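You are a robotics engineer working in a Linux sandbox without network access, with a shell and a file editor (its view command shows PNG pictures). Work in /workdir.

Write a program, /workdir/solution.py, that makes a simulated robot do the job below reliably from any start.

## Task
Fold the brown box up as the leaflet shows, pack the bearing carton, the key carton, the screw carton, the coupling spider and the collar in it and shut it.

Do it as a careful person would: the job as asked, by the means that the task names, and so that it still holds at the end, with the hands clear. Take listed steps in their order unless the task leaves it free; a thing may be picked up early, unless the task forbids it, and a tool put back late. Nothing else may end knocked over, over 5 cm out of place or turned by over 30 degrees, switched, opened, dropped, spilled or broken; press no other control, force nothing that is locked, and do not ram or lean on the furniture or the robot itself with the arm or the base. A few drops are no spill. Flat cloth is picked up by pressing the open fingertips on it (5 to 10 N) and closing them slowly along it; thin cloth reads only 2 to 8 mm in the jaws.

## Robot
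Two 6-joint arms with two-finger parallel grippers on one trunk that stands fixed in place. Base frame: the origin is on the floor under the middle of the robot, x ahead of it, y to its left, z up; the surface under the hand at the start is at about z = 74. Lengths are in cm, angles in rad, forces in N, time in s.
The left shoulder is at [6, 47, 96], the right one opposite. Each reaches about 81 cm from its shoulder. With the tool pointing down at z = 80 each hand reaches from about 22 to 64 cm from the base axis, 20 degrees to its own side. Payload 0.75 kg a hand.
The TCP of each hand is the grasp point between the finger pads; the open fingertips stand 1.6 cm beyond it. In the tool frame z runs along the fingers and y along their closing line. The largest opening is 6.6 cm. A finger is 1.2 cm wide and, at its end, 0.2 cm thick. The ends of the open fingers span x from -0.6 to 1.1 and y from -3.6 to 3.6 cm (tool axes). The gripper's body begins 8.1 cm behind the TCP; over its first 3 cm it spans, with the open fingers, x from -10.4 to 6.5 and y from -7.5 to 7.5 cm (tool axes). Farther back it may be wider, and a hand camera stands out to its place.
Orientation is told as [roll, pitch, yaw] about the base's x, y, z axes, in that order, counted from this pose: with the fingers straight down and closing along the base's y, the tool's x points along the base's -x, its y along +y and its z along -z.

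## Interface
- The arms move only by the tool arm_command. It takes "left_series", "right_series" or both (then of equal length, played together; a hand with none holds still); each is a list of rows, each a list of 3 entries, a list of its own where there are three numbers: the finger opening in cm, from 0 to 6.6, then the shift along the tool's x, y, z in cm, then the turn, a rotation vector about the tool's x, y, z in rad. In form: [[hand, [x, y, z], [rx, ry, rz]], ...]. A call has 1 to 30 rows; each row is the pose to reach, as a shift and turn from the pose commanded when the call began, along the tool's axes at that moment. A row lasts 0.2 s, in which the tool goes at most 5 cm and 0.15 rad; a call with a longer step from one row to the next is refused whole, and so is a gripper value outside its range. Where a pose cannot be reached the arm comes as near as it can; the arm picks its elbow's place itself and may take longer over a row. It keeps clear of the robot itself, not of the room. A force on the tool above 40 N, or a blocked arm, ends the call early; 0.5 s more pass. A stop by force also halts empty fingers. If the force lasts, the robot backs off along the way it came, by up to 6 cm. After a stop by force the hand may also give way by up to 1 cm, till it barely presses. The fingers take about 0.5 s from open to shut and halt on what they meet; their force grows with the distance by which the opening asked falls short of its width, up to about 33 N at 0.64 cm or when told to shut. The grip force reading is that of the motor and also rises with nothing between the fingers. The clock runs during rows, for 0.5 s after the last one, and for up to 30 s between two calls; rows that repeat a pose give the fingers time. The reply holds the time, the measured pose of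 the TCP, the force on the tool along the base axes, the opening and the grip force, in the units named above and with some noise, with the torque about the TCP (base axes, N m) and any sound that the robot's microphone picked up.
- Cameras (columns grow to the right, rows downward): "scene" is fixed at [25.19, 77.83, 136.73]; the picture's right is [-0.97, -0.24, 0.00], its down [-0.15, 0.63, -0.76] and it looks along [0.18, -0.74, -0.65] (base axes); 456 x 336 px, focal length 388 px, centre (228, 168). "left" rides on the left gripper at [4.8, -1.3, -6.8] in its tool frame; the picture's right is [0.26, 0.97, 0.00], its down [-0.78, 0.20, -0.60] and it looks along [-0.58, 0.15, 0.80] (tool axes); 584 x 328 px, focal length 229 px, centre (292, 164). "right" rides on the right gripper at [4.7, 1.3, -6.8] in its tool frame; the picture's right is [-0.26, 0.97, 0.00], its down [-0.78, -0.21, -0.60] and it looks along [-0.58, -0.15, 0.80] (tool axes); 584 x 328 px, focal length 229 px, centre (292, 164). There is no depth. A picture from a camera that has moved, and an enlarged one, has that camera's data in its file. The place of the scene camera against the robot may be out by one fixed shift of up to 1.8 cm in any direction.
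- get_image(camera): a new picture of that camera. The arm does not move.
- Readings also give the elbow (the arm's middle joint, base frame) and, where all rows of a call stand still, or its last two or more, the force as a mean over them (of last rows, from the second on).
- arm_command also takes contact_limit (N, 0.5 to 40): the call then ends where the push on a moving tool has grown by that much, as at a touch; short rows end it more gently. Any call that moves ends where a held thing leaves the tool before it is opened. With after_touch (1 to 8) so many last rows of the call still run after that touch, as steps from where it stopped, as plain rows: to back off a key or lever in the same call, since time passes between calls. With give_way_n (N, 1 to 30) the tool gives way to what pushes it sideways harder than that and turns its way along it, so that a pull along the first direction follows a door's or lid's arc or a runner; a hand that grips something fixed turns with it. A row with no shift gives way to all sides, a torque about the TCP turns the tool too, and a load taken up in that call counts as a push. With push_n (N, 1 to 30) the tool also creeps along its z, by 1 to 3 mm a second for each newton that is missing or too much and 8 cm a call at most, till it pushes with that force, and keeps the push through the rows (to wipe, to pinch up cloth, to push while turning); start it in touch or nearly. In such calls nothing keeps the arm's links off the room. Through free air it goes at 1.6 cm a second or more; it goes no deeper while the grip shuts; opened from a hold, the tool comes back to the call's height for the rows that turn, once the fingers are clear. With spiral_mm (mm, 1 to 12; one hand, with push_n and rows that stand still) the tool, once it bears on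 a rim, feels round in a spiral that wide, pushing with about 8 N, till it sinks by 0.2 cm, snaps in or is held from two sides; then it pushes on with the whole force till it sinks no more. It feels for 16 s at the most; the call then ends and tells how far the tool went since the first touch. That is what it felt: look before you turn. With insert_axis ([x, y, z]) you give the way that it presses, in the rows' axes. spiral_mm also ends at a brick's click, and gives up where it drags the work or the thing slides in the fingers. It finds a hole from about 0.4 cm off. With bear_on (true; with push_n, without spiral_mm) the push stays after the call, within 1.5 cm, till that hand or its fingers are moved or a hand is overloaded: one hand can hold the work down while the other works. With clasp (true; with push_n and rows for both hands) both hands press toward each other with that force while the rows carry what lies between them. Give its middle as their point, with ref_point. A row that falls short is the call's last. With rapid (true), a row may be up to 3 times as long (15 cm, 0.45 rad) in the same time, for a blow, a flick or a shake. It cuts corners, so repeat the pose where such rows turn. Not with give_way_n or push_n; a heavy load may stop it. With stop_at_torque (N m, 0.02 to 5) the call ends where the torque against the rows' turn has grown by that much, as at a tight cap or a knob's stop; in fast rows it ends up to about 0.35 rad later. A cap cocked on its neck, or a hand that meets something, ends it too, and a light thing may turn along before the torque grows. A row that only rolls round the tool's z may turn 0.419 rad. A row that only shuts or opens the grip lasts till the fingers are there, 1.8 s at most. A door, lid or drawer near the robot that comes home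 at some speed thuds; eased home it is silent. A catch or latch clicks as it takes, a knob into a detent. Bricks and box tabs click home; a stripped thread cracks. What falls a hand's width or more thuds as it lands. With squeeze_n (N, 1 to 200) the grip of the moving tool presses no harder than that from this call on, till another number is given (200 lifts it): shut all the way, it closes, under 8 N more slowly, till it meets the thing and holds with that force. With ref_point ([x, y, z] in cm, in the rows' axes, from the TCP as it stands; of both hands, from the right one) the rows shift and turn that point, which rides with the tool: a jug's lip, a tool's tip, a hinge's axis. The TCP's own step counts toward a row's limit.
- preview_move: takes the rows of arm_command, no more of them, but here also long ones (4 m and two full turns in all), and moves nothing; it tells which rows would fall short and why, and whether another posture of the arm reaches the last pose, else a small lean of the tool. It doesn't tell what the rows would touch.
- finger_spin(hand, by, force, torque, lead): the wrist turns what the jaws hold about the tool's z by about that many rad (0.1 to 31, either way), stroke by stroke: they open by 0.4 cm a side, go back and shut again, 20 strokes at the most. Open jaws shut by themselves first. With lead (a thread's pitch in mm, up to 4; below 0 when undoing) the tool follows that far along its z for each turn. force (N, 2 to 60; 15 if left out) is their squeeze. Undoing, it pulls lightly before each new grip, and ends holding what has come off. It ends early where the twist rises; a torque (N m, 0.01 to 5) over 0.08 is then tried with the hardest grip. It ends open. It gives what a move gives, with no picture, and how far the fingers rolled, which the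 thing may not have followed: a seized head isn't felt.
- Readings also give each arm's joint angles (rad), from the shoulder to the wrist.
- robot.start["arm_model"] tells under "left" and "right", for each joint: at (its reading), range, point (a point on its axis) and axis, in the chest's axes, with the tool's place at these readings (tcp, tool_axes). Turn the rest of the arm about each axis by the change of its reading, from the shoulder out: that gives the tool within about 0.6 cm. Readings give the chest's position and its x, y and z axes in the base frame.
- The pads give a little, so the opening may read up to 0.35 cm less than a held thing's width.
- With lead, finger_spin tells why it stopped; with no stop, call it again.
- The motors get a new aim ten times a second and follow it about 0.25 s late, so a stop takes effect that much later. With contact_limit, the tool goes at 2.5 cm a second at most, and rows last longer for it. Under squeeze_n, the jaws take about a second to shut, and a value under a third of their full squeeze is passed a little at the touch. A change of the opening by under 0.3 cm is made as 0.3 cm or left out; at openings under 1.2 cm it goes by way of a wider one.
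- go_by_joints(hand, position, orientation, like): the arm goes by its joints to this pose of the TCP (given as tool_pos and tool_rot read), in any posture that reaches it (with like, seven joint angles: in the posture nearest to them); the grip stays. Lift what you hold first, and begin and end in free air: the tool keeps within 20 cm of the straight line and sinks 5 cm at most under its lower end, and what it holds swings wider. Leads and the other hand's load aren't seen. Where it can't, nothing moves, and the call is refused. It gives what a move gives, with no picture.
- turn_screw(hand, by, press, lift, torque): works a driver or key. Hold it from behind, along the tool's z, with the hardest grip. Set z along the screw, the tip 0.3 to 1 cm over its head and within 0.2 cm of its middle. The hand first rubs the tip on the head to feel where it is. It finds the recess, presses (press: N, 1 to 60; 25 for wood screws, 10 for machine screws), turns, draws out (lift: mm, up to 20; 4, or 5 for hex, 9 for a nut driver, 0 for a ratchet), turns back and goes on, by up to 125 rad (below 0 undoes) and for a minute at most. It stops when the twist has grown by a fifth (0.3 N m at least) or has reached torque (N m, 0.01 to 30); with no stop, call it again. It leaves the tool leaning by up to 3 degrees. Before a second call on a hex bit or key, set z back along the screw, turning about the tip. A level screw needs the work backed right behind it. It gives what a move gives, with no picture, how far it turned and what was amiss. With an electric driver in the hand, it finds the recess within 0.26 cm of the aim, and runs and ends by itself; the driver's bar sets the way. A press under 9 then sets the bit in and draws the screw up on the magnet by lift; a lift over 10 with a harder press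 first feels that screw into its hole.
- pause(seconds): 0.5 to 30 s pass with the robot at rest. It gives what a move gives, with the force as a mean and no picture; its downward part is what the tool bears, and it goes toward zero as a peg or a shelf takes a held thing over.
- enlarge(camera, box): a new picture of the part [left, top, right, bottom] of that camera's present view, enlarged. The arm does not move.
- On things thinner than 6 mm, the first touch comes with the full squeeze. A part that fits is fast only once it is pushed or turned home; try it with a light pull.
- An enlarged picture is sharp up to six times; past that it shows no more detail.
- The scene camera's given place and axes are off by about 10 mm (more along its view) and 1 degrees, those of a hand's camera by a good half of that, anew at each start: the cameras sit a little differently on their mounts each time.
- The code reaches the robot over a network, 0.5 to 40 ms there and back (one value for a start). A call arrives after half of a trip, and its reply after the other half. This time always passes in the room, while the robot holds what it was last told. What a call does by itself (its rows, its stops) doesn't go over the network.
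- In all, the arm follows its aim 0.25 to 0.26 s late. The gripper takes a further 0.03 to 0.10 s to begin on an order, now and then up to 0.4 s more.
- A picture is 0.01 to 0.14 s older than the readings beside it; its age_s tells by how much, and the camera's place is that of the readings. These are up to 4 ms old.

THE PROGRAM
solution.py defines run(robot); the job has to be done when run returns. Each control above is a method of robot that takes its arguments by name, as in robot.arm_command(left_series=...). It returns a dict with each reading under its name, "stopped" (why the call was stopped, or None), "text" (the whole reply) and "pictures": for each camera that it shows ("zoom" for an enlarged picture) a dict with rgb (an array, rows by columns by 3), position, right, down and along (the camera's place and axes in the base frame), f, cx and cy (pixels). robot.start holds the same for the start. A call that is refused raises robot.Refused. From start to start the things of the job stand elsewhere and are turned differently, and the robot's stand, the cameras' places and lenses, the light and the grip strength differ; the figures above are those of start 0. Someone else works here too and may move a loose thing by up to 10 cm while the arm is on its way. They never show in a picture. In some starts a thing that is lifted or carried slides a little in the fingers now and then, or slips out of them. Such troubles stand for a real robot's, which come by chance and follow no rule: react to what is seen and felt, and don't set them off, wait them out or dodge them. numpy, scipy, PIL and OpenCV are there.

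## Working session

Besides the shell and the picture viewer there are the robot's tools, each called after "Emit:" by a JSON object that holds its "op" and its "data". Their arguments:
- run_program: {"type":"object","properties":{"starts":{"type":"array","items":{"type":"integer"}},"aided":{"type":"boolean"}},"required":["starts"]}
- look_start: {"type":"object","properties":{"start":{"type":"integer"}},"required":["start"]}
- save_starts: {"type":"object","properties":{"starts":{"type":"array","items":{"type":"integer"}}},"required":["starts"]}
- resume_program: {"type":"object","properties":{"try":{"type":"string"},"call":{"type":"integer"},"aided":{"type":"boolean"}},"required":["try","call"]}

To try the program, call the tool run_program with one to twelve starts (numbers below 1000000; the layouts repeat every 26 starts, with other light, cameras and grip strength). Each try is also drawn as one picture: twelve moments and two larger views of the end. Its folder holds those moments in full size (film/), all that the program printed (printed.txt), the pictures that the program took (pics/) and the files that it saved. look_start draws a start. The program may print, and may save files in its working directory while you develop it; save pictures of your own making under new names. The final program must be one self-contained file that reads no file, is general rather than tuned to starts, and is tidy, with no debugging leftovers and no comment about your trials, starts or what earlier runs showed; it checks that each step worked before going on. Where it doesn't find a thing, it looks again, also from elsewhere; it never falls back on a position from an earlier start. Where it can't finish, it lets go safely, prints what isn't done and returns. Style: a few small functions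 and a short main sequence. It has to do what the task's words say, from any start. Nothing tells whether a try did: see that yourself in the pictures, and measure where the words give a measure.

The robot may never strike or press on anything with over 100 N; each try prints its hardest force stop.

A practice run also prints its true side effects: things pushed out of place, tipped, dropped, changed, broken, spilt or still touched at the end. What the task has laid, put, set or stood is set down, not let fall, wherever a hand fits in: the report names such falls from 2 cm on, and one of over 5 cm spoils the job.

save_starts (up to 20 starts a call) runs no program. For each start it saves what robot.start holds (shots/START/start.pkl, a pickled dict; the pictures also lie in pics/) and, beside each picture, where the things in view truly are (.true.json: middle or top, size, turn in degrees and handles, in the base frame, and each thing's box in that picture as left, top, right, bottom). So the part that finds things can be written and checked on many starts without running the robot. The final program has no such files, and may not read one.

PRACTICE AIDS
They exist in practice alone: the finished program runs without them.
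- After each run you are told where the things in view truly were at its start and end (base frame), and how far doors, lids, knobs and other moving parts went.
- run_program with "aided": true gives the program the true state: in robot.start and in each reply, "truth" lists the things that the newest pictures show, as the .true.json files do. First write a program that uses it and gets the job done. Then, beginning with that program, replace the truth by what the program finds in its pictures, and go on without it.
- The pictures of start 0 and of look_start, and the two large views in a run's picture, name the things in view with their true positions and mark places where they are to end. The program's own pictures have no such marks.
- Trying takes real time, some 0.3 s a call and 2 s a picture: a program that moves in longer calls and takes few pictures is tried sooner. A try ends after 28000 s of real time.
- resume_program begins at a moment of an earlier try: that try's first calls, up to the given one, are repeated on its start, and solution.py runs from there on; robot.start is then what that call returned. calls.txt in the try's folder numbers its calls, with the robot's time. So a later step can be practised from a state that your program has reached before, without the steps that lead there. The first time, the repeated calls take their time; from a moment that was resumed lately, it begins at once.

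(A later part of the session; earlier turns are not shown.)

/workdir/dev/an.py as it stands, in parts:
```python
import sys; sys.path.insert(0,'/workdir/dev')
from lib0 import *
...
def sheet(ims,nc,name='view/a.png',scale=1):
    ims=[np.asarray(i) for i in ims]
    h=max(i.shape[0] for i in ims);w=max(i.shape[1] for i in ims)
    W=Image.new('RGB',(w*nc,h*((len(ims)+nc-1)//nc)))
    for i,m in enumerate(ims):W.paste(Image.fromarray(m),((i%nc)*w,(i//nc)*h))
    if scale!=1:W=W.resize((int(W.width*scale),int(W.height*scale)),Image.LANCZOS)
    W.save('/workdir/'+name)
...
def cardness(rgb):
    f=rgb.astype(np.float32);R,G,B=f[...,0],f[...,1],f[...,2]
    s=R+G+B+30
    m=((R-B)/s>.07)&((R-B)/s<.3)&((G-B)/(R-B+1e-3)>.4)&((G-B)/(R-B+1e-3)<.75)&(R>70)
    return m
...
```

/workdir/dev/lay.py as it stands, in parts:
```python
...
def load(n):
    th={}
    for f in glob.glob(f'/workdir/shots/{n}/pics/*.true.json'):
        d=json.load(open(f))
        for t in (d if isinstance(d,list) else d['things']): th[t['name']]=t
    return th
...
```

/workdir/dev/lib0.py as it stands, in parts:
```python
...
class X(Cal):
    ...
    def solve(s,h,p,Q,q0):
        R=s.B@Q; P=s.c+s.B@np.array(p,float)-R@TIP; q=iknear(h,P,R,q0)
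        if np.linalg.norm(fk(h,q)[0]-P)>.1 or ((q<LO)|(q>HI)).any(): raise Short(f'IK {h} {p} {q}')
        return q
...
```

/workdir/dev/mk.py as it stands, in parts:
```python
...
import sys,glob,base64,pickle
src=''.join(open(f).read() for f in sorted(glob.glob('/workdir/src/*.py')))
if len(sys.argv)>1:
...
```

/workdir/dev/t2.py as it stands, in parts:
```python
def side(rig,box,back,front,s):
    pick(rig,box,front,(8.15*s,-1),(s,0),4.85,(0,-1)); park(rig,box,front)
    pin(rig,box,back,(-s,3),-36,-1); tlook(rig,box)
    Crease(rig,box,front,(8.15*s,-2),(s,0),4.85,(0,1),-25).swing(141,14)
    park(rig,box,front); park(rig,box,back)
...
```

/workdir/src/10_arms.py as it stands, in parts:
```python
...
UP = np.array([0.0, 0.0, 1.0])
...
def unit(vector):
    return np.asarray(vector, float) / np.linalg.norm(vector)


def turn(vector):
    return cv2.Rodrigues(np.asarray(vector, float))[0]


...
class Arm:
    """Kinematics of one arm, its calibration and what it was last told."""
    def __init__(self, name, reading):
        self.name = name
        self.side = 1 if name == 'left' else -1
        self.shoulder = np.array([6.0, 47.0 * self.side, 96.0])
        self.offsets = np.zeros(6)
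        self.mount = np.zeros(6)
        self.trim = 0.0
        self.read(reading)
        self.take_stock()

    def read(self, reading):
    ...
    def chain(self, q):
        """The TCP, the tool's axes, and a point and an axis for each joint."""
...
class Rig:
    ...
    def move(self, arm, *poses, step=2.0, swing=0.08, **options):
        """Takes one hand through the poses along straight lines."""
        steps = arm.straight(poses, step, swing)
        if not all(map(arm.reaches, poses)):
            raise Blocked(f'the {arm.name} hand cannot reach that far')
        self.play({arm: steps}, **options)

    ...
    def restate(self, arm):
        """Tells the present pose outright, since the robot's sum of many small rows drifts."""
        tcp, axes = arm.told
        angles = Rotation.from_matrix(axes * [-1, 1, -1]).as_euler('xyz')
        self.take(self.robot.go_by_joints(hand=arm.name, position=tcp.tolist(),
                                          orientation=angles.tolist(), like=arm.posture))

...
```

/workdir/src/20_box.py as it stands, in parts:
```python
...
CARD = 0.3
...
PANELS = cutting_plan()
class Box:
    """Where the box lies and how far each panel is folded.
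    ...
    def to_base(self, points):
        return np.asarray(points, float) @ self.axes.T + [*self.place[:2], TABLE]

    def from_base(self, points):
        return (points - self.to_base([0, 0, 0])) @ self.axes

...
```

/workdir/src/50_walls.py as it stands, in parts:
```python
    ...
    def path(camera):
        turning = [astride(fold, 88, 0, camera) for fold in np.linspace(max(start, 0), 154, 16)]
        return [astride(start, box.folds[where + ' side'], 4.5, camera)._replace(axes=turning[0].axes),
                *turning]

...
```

View /workdir/view/a.png

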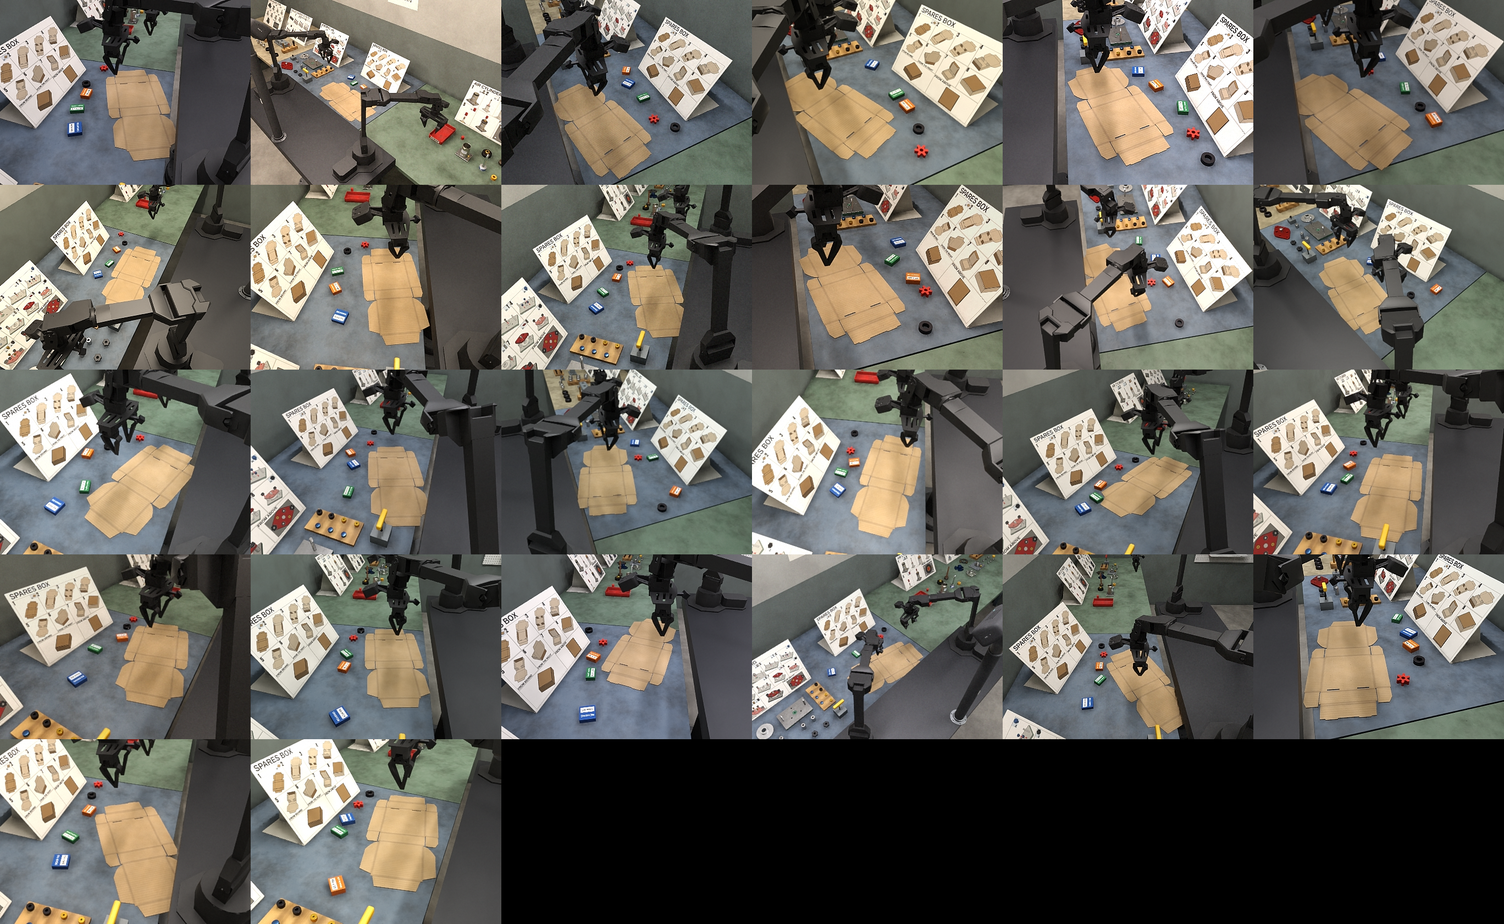

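```bash
cd /workdir; cat > /tmp/c.py <<'E'
import sys,glob; sys.path.insert(0,'dev')
from an import *
# chromaticity scatter over all start hand pictures
H=np.zeros((400,400))
for n in range(26):
    o=[]
    for h in('left','right'):
        im=np.array(Image.open(f'shots/{n}/pics/000_{h}.png').convert('RGB')).astype(np.float32); f=cv2.GaussianBlur(im,(0,0),1.)
        L=np.log(f+8); a=L[...,0]-L[...,2]; b=L[...,1]-(L[...,0]+L[...,2])/2
        H+=np.histogram2d(-b.ravel(),a.ravel(),400,[[-.6,.6],[-1.2,1.2]])[0]
        c=cardness(f); m=(a<-.12)&(f.max(2)>55); g=np.zeros_like(c); g[250:,:60]=1; g[250:,-60:]=1; g&=f.max(2)<70
        o.append(' '.join('%s %3.0f %5.2f %5.2f'%(t,np.median(f[k][:,1]),np.median(a[k]),np.median(b[k])) if k.sum()>50 else t+' '*16 for t,k in(('c',c),('m',m),('g',g))))
    print(n,' | '.join(o))
v=np.clip(np.log1p(H)/np.log(H.max()),0,1); im=cv2.applyColorMap((v*255).astype(np.uint8),cv2.COLORMAP_TURBO)[...,::-1].copy()
for k in range(0,400,33): im[::8,int(k+k/100)]=255; im[int(k+k/100),::8]=255
ims=[im]
for f,(x,y) in ((sorted(glob.glob('runs/006_start3/pics/*left.png'))[3],(200,40)),(sorted(glob.glob('runs/068_start17/pics/*left.png'))[-1],(80,0)),(sorted(glob.glob('runs/006_start9/pics/*right.png'))[5],(200,40))):
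    I=np.array(Image.open(f).convert('RGB')); g=cv2.GaussianBlur(I.astype(np.float32),(0,0),.7); a=np.log(g[...,0]+8)-np.log(g[...,2]+8)
    A=cv2.applyColorMap(np.clip(a*128+128,0,255).astype(np.uint8),cv2.COLORMAP_TURBO)[...,::-1]
    ims+=[cv2.resize(J[y:y+200,x:x+200],None,fx=2,fy=2,interpolation=0) for J in(I,A)]
sheet(ims,4)
E
python /tmp/c.py
```

```text
0 c 164  0.41  0.04 m 115 -0.23 -0.02 g  20  0.04 -0.00 | c 171  0.44  0.03 m 122 -0.15 -0.01 g  25  0.06 -0.01
1 c 173  0.48  0.05 m 116 -0.13 -0.01 g  24  0.15 -0.00 | c 110  0.33  0.04 m 115 -0.16 -0.01 g  22  0.10  0.01
2 c 176  0.38  0.06 m 125 -0.26  0.01 g  22 -0.03  0.02 | c 149  0.39  0.05 m 119 -0.24 -0.00 g  19 -0.01  0.00
3 c 150  0.48  0.08 m 119 -0.15  0.02 g  11  0.07  0.03 | c 174  0.51  0.08 m                 g  21  0.19  0.04
4 c 158  0.55  0.05 m 110 -0.47 -0.05 g  15  0.23 -0.01 | c 166  0.53  0.05 m  81 -0.38 -0.03 g  18  0.20  0.01
5 c 173  0.44  0.06 m 128 -0.20  0.01 g  20  0.05  0.02 | c 177  0.40  0.05 m 134 -0.19  0.00 g  19  0.05  0.01
6 c 135  0.41  0.09 m 106 -0.46  0.03 g  19  0.19  0.04 | c 190  0.57  0.08 m                 g  17  0.23  0.06
7 c 175  0.48  0.08 m 136 -0.13  0.02 g  18  0.11  0.03 | c 210  0.45  0.07 m  56 -0.28 -0.03 g  25  0.22  0.03
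8 c 196  0.53  0.06 m 128 -0.42 -0.03 g  23  0.19  0.00 | c 179  0.48  0.06 m 124 -0.13  0.01 g  20  0.14  0.02
9 c 196  0.50  0.07 m 140 -0.13 -0.00 g  27  0.14  0.00 | c 141  0.57  0.04 m  64 -0.54 -0.06 g  17  0.26 -0.00
10 c 158  0.50  0.05 m 117 -0.13 -0.01 g  15  0.14 -0.00 | c 182  0.52  0.04 m 111 -0.65 -0.04 g  22  0.24 -0.01
11 c 167  0.58  0.08 m 107 -0.52 -0.01 g  19  0.19  0.03 | c 158  0.57  0.08 m 108 -0.51 -0.02 g  20  0.18  0.04
12 c 145  0.47  0.12 m 133 -0.35  0.05 g  23 -0.12  0.06 | c 145  0.46  0.08 m 101 -0.17  0.03 g  23  0.06  0.04
13 c 193  0.41  0.05 m 143 -0.19  0.00 g  25  0.03 -0.00 | c 187  0.36  0.05 m 139 -0.23  0.00 g  28 -0.04 -0.00
14 c 151  0.48  0.06 m 108 -0.16 -0.00 g  13  0.09  0.01 | c 141  0.49  0.07 m  98 -0.15  0.01 g  20  0.08  0.01
15 c 168  0.47  0.06 m 120 -0.14  0.00 g  21  0.08  0.01 | c 159  0.47  0.06 m 115 -0.14 -0.00 g  18  0.13  0.01
16 c 184  0.47  0.07 m 128 -0.17  0.01 g  22  0.05  0.02 | c 153  0.51  0.06 m 108 -0.14 -0.00 g  15  0.08  0.01
17 c 146  0.48  0.06 m 106 -0.17 -0.00 g  20  0.11  0.01 | c 151  0.49  0.06 m 112 -0.15  0.00 g  17  0.13  0.01
18 c 175  0.55  0.08 m 107 -0.35 -0.03 g  21  0.17  0.02 | c 157  0.58  0.06 m                 g  16  0.24  0.00
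19 c 156  0.45  0.07 m 117 -0.19  0.02 g  17  0.06  0.02 | c 120  0.43  0.07 m  88 -0.21  0.02 g  11  0.03  0.03
20 c 145  0.32  0.06 m  99 -0.32  0.01 g  14 -0.09  0.02 | c 148  0.40  0.05 m 109 -0.25 -0.00 g  15 -0.00  0.01
21 c 181  0.44  0.03 m 128 -0.18 -0.02 g  23  0.07 -0.01 | c 186  0.43  0.03 m 138 -0.16 -0.02 g  22  0.12 -0.01
22 c 169  0.50  0.06 m 121 -0.14  0.00 g  12  0.12  0.01 | c  92  0.41  0.05 m 141 -0.16  0.01 g  24  0.04  0.01
23 c 171  0.47  0.05 m 129 -0.17 -0.01 g  22  0.10  0.01 | c 204  0.41  0.05 m 158 -0.16  0.00 g  23  0.08  0.01
24 c 182  0.41  0.06 m 139 -0.17  0.02 g  30  0.02  0.02 | c 196  0.40  0.06 m 147 -0.21  0.01 g  26  0.05  0.02
25 c 159  0.52  0.06 m 106 -0.12  0.01 g  14  0.18  0.02 | c 165  0.48  0.06 m 122 -0.13  0.01 g  23  0.12  0.01
```

View /workdir/view/a.png

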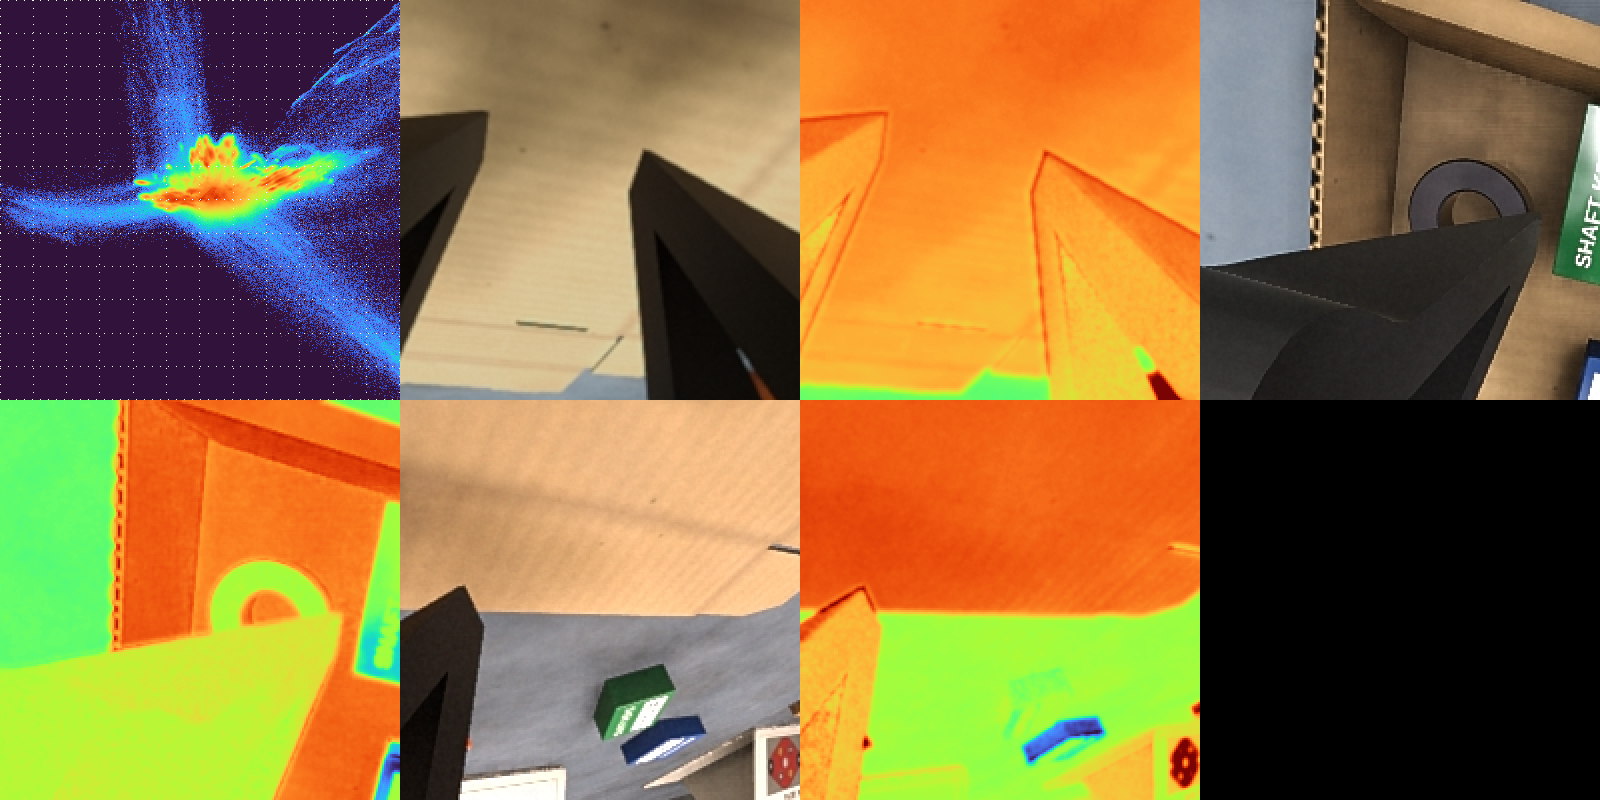

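```bash
cd /workdir; cat >> src/20_box.py <<'E'

    def panel_frames(self):
        """For each panel, the turn and the shift that take it from the plan to the box's axes."""
        frames = {None: (np.eye(3), CARD / 2 * UP)}
        for name, panel in PANELS.items():
            (axes, shift), pivot = frames[panel.parent], np.array([*panel.pivot, 0])
            folded = axes @ turn(np.radians(self.folds[name]) * np.array([*panel.axis, 0]))
            frames[name] = folded, shift + (axes - folded) @ pivot
        return frames

    def folded(self, flat):
        """Takes points of the plan, listed by panel, to the box's axes."""
        frames = self.panel_frames()
        return np.vstack([flat[name] @ frames[name][0].T + frames[name][1] for name in PANELS])
E
cat > src/30_sight.py <<'E'


# --------------------------------------------------------------------------------------- sight

FINGER = np.array([(x, y, z) for z, xs, ys in (
    (1.6, (-0.1, 0.8), (0, 0.15)), (-3.4, (-2.2, 1.7), (0.35, 2.3)),
    (-4.9, (-2.7, 2.7), (0.45, 2.6)), (-8.1, (-1.9, 1.9), (0.6, 2.6))) for x in xs for y in ys])


def edge_points(spacing, along=0.0, outward=0.0, off_face=0.0):
    """Points on the edges of both faces of each panel, nudged by the given amounts."""
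    flat = {}
    for name, panel in PANELS.items():
        corners, rim = np.array([(*corner, 0) for corner in panel.outline]), []
        for a, b in zip(corners, np.roll(corners, -1, 0)):
            nudge = along * unit(b - a) + outward * np.cross(unit(b - a), UP)
            rim += list(np.linspace(a, b, int(np.linalg.norm(b - a) / spacing) + 1, False) + nudge)
        flat[name] = np.vstack([rim + face * (CARD / 2 + off_face) * UP for face in (1, -1)])
    return flat


def carried_by(name, hinge):
    return name is not None and (name == hinge or carried_by(PANELS[name].parent, hinge))


CORNERS = edge_points(3.0)
CORNER_SPLITS = np.cumsum([len(points) for points in CORNERS.values()])[:-1]
EDGES = [edge_points(0.2, *nudge) for nudge in 0.01 * np.eye(4, 3, -1)]
MOVES_WITH = np.repeat([[carried_by(name, hinge) for hinge in PANELS] for name in PANELS],
                       [len(points) for points in EDGES[0].values()], 0)


def grown(mask, pixels):
    """The mask widened, or narrowed, by so many pixels."""
    disc = cv2.getStructuringElement(cv2.MORPH_ELLIPSE, (2 * abs(pixels) + 1,) * 2)
    return (cv2.dilate if pixels > 0 else cv2.erode)(mask.astype(np.uint8), disc) > 0


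def filled(shape, clouds):
    """A mask of the convex hulls of these clouds of pixels."""
    mask = np.zeros(shape, np.uint8)
    for cloud in clouds:
        cv2.fillConvexPoly(mask, cv2.convexHull((16 * cloud).astype(np.int32)), 1, shift=4)
    return mask > 0


def sample(image, pixels, outside=0):
    return ndimage.map_coordinates(image, pixels.T[::-1], order=0, cval=outside)


class View:
    """A picture from a hand's camera, sorted into card, background and hidden parts."""

    def __init__(self, arm, picture):
        tcp, axes = arm.reported
        self.arm, self.encoders, self.shape = arm, arm.encoders, picture['rgb'].shape[:2]
        self.focal, self.centre = picture['f'], np.array([picture['cx'], picture['cy']]) - 0.5
        self.seat = (axes.T @ (picture['position'] - tcp),
                     axes.T @ np.c_[picture['right'], picture['down'], picture['along']])
        self.locate(arm.offsets, arm.mount)
        self.measure_colours(picture['rgb'])
        tcp, axes = arm.chain(arm.encoders + arm.offsets)[:2]
        fingers = filled(self.shape, [self.pixels(tcp + (FINGER + [0, arm.width / 2, 0]) * [1, s, 1] @ axes.T)
                                      for s in (1, -1)])
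        self.fingers = grown(grown(grown(fingers, 22) & (self.light < 0.5), -2), 5)
        self.hidden = self.fingers | grown(grown(self.light < 0.2, -3), 6)
        self.card = ((self.warmth > -0.17) & (self.warmth < 0.45) & ~self.hidden
                     & (np.abs(self.green - 0.12 * self.warmth) < 0.06))
        self.ground = (self.warmth < -0.33) & (self.light > 0.25) & ~self.hidden
        self.votes = cv2.resize(self.card - self.ground.astype(np.float32), None, fx=0.5, fy=0.5,
                                interpolation=cv2.INTER_AREA)
        self.edges, self.normals = self.trace_edges()

    def locate(self, offsets, mount):
        tcp, axes = self.arm.chain(self.encoders + offsets)[:2]
        self.eye, self.axes = tcp + axes @ (self.seat[0] + mount[:3]), axes @ turn(mount[3:]) @ self.seat[1]

    def pixels(self, points):
        seen = (points - self.eye) @ self.axes
        return seen[..., :2] / np.maximum(seen[..., 2:], 0.5) * self.focal + self.centre

    def on_level(self, pixels, height):
        rays = np.insert((pixels - self.centre) / self.focal, 2, 1, -1) @ self.axes.T
        return self.eye + rays * (height - self.eye[2]) / np.minimum(rays[..., 2:], -0.01)

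    def measure_colours(self, rgb):
        """Brightness and two shades of colour, all against the lit card."""
        self.rgb = cv2.GaussianBlur(rgb.astype(np.float32), (0, 0), 0.8)
        red, green, blue = np.moveaxis(np.log(self.rgb + 8), 2, 0)
        shades = np.dstack([self.rgb.mean(2), red - blue, green - (red + blue) / 2])
        card = (shades[..., 0] > 90) & (np.abs(shades - self.arm.card_shade)[..., 1:] < [0.17, 0.07]).all(2)
        if card.mean() > 0.03:
            self.arm.card_shade = np.median(shades[card], 0)
        self.light = shades[..., 0] / self.arm.card_shade[0]
        self.warmth, self.green = np.moveaxis(shades - self.arm.card_shade, 2, 0)[1:]

    def trace_edges(self):
        """Points where the card borders on the background, and the outward directions there."""
        warm = self.warmth > -0.27
        border = warm & grown(~warm, 1) & grown(self.card, 2) & grown(self.ground, 3) & ~self.hidden
        points = np.argwhere(border[3:-3, 3:-3])[:, ::-1] + 3.0
        smooth = cv2.GaussianBlur(self.warmth, (0, 0), 1.2)
        normals = -np.c_[sample(np.gradient(smooth, axis=1), points), sample(np.gradient(smooth, axis=0), points)]
        normals /= np.linalg.norm(normals, axis=1, keepdims=True) + 1e-9
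        steps = np.arange(-2.5, 3.6, 0.5)
        across = points[:, None] + steps[:, None] * normals[:, None]
        tint = self.rgb[..., 0] - np.exp(self.arm.card_shade[1] - 0.3) * self.rgb[..., 2]
        fall = np.maximum(-np.diff(ndimage.map_coordinates(tint, across.T[::-1], order=1).T), 1e-3) ** 2
        return points + (fall @ (steps[1:] - 0.25) / fall.sum(1))[:, None] * normals, normals

    def agreement(self, corners):
        """How much more card than background there is within a box with these corners."""
        pixels = np.split(self.pixels(corners) / 2 - 0.25, CORNER_SPLITS)
        return self.votes[filled(self.votes.shape, pixels)].sum()

    def outline(self, box, edges):
        """The numbers, pixels and outward directions of the edge points on the box's outline."""
        points, along, outward, off_face = edges
        sight = points - self.eye
        facing = [((nudged - points) * sight).sum(1) > 0 for nudged in (outward, off_face)]
        kept = np.flatnonzero((facing[0] != facing[1]) & ~sample(self.hidden, self.pixels(points), True))
        pixels = self.pixels(points[kept])
        normals = (self.pixels(along[kept]) - pixels)[:, ::-1] * [1, -1]
        away = self.pixels((outward + off_face - points)[kept]) - pixels
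        normals *= (np.sign((normals * away).sum(1)) / (np.linalg.norm(normals, axis=1) + 1e-12))[:, None]
        body = filled(self.shape, np.split(self.pixels(box.to_base(box.folded(CORNERS))), CORNER_SPLITS))
        free = ~sample(body, pixels + 2 * normals) & ~sample(body, pixels + 4 * normals)
        return kept[free], pixels[free], normals[free]

    def match(self, box, edges, scale):
        """Pairs seen edges with the outline: the points' numbers, the misses and their weights."""
        numbers, pixels, normals = self.outline(box, edges)
        drawn, seen = np.c_[pixels, 2 * scale * normals], np.c_[self.edges, 2 * scale * self.normals]
        distance, nearest = cKDTree(seen).query(drawn, distance_upper_bound=4 * scale)
        self.found, self.expected = (distance < 2.2).sum(), len(distance)
        near = np.isfinite(distance)
        numbers, self.targets, self.across = numbers[near], self.edges[nearest[near]], normals[near]
        self.marks = box.from_base(edges[0][numbers])
        self.weights = 1 / (1 + (distance[near] / (1.5 * scale)) ** 2)
        return numbers, ((self.targets - pixels[near]) * self.across).sum(1)

    def slopes(self, points):
        """How far the matched points move across the outline for each cm that they move."""
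        return np.stack([((self.pixels(points + step) - self.pixels(points)) * self.across).sum(1) * 100
                         for step in 0.01 * np.eye(3)], 1)


def fit(box, views, loose=(), scales=(10, 10, 6, 6, 4, 4, 2, 2, 1, 1, 1), camera_play=(0.05, 0.002)):
    """Fits the box's place, its folds and the cameras to the edges; returns the share found."""
    play = np.r_[3, 3, 10, [20 if name in loose else 0.3 for name in PANELS],
                 np.tile(np.repeat(camera_play, 3), len(views))]
    moved, first = np.zeros(len(play)), 3 + len(PANELS)
    for scale in scales:
        edges, frames = [box.to_base(box.folded(flat)) for flat in EDGES], box.panel_frames()
        pivots = box.to_base([frames[name][0] @ [*p.pivot, 0] + frames[name][1] for name, p in PANELS.items()])
        hinges = box.lid_side * np.array([box.axes @ frames[name][0] @ [*p.axis, 0] for name, p in PANELS.items()])
        system, wanted = np.diag(play ** -2.0), -moved / play ** 2
        for i, view in enumerate(views):
            numbers, misses = view.match(box, edges, scale)
            points = edges[0][numbers]
            slopes, rows = view.slopes(points), np.zeros((len(points), len(play)))
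            rows[:, :3] = np.c_[slopes[:, :2], np.radians(np.cross(points - pivots[0], slopes)[:, 2])]
            rows[:, 3:first] = MOVES_WITH[numbers] * np.radians(
                np.cross(points, slopes) @ hinges.T + slopes @ np.cross(pivots, hinges).T)
            rows[:, first + 6 * i:][:, :6] = -np.c_[slopes, np.cross(points - view.eye, slopes)]
            weighted = rows.T * view.weights ** 2 / (6 * scale)
            system, wanted = system + weighted @ rows, wanted + weighted @ misses
        step = np.linalg.solve(system, wanted)
        moved += step
        box.place += step[:3]
        box.folds = dict(zip(PANELS, list(box.folds.values()) + step[3:first]))
        for view, change in zip(views, step[first:].reshape(-1, 6)):
            view.eye, view.axes = view.eye + change[:3], turn(change[3:]) @ view.axes
    return sum(view.found for view in views) / max(sum(view.expected for view in views), 100)


def search(box, views, places):
    """Puts the box at the best of these places, given with the lid's side."""
    corners = box.folded(CORNERS)

    def agreement(place):
        return sum(view.agreement(Box(place[:3], place[3]).to_base(corners)) for view in views)

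    *box.place[:], box.lid_side = max(places, key=agreement)
E
python - <<'E'
s=open('/workdir/src/10_arms.py').read()
s=s.replace("        self.trim = 0.0\n","        self.trim = 0.0\n        self.card_shade = np.array([165, 0.47, 0.06])\n",1)
open('/workdir/src/10_arms.py','w').write(s)
E
cat > dev/v.py <<'E'
"""offline access to the final code"""
import sys,glob,pickle,time,json; sys.path.insert(0,'/workdir/dev')
from PIL import Image
from an import sheet
_f='/tmp/final_src.py'; open(_f,'w').write(''.join(open(f).read() for f in sorted(glob.glob('/workdir/src/*.py')))); exec(compile(open(_f).read(),_f,'exec'))
np.set_printoptions(precision=2, suppress=True, linewidth=200)
def draw(box,v,label=''):
    im=(255*(v.rgb/255)**.75).astype(np.uint8); im[v.hidden]=im[v.hidden]//2+np.uint8([50,0,50])
    n,p,_=v.outline(box,[box.to_base(box.folded(f)) for f in EDGES])
    for P,c in((v.edges,(255,255,0)),(p,(255,0,0))):
        x=np.round(P).astype(int); x=x[(x>=0).all(1)&(x<v.shape[::-1]).all(1)]; im[x[:,1],x[:,0]]=c
    im=np.ascontiguousarray(im); cv2.putText(im,label,(4,320),0,.5,(0,255,0),1); return im
E
cat > /tmp/d.py <<'E'
import sys; sys.path.insert(0,'/workdir/dev')
from v import *
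ims=[]
for s in(17,3,9):
    st,log=pickle.load(open(f'runs/006_start{s}/log.pkl','rb'))
    R=[x for e in log for x in e if isinstance(x,dict) and set(x.get('pictures',{}))&{'left','right'}]
    b=[t for t in st['truth'] if t['name']=='brown box'][0]; o=[]
    for i,r in enumerate(R):
        h=list(r['pictures'])[0]; arm=Arm(h,r); t=time.time(); v=View(arm,r['pictures'][h]); t1=time.time()
        box=Box([*b['centre'][:2],b['yaw']],1)
        q=fit(box,[v],scales=(30,30,20,20,12,12,8,5,3,2,1,1,1),camera_play=(2,.08)); o.append('%.2f'%q)
        if i in(2,9,15): ims.append(draw(box,v,f'{s} {i} {q:.2f}'))
    print(s,*o,'t %.2f %.2f'%(t1-t,time.time()-t1))
sheet(ims,3,scale=.9)
E
python /tmp/d.py
```

```text
17 0.99 0.99 0.51 0.99 0.82 0.96 0.99 0.96 0.99 0.99 0.99 0.97 0.95 0.99 1.00 0.96 0.98 0.97 0.95 0.98 0.99 0.98 0.95 0.97 t 0.03 0.06
3 0.75 1.00 0.99 0.99 0.88 0.99 0.94 0.92 0.99 0.99 0.99 0.88 0.93 0.97 0.98 0.82 0.98 0.97 0.82 0.90 0.97 1.00 0.95 0.88 t 0.03 0.06
9 0.89 0.95 0.98 1.00 0.88 0.98 0.99 0.73 0.72 0.99 0.97 0.86 0.95 0.99 0.99 1.00 0.98 0.96 0.95 0.99 0.99 0.99 0.99 0.94 t 0.03 0.06
```

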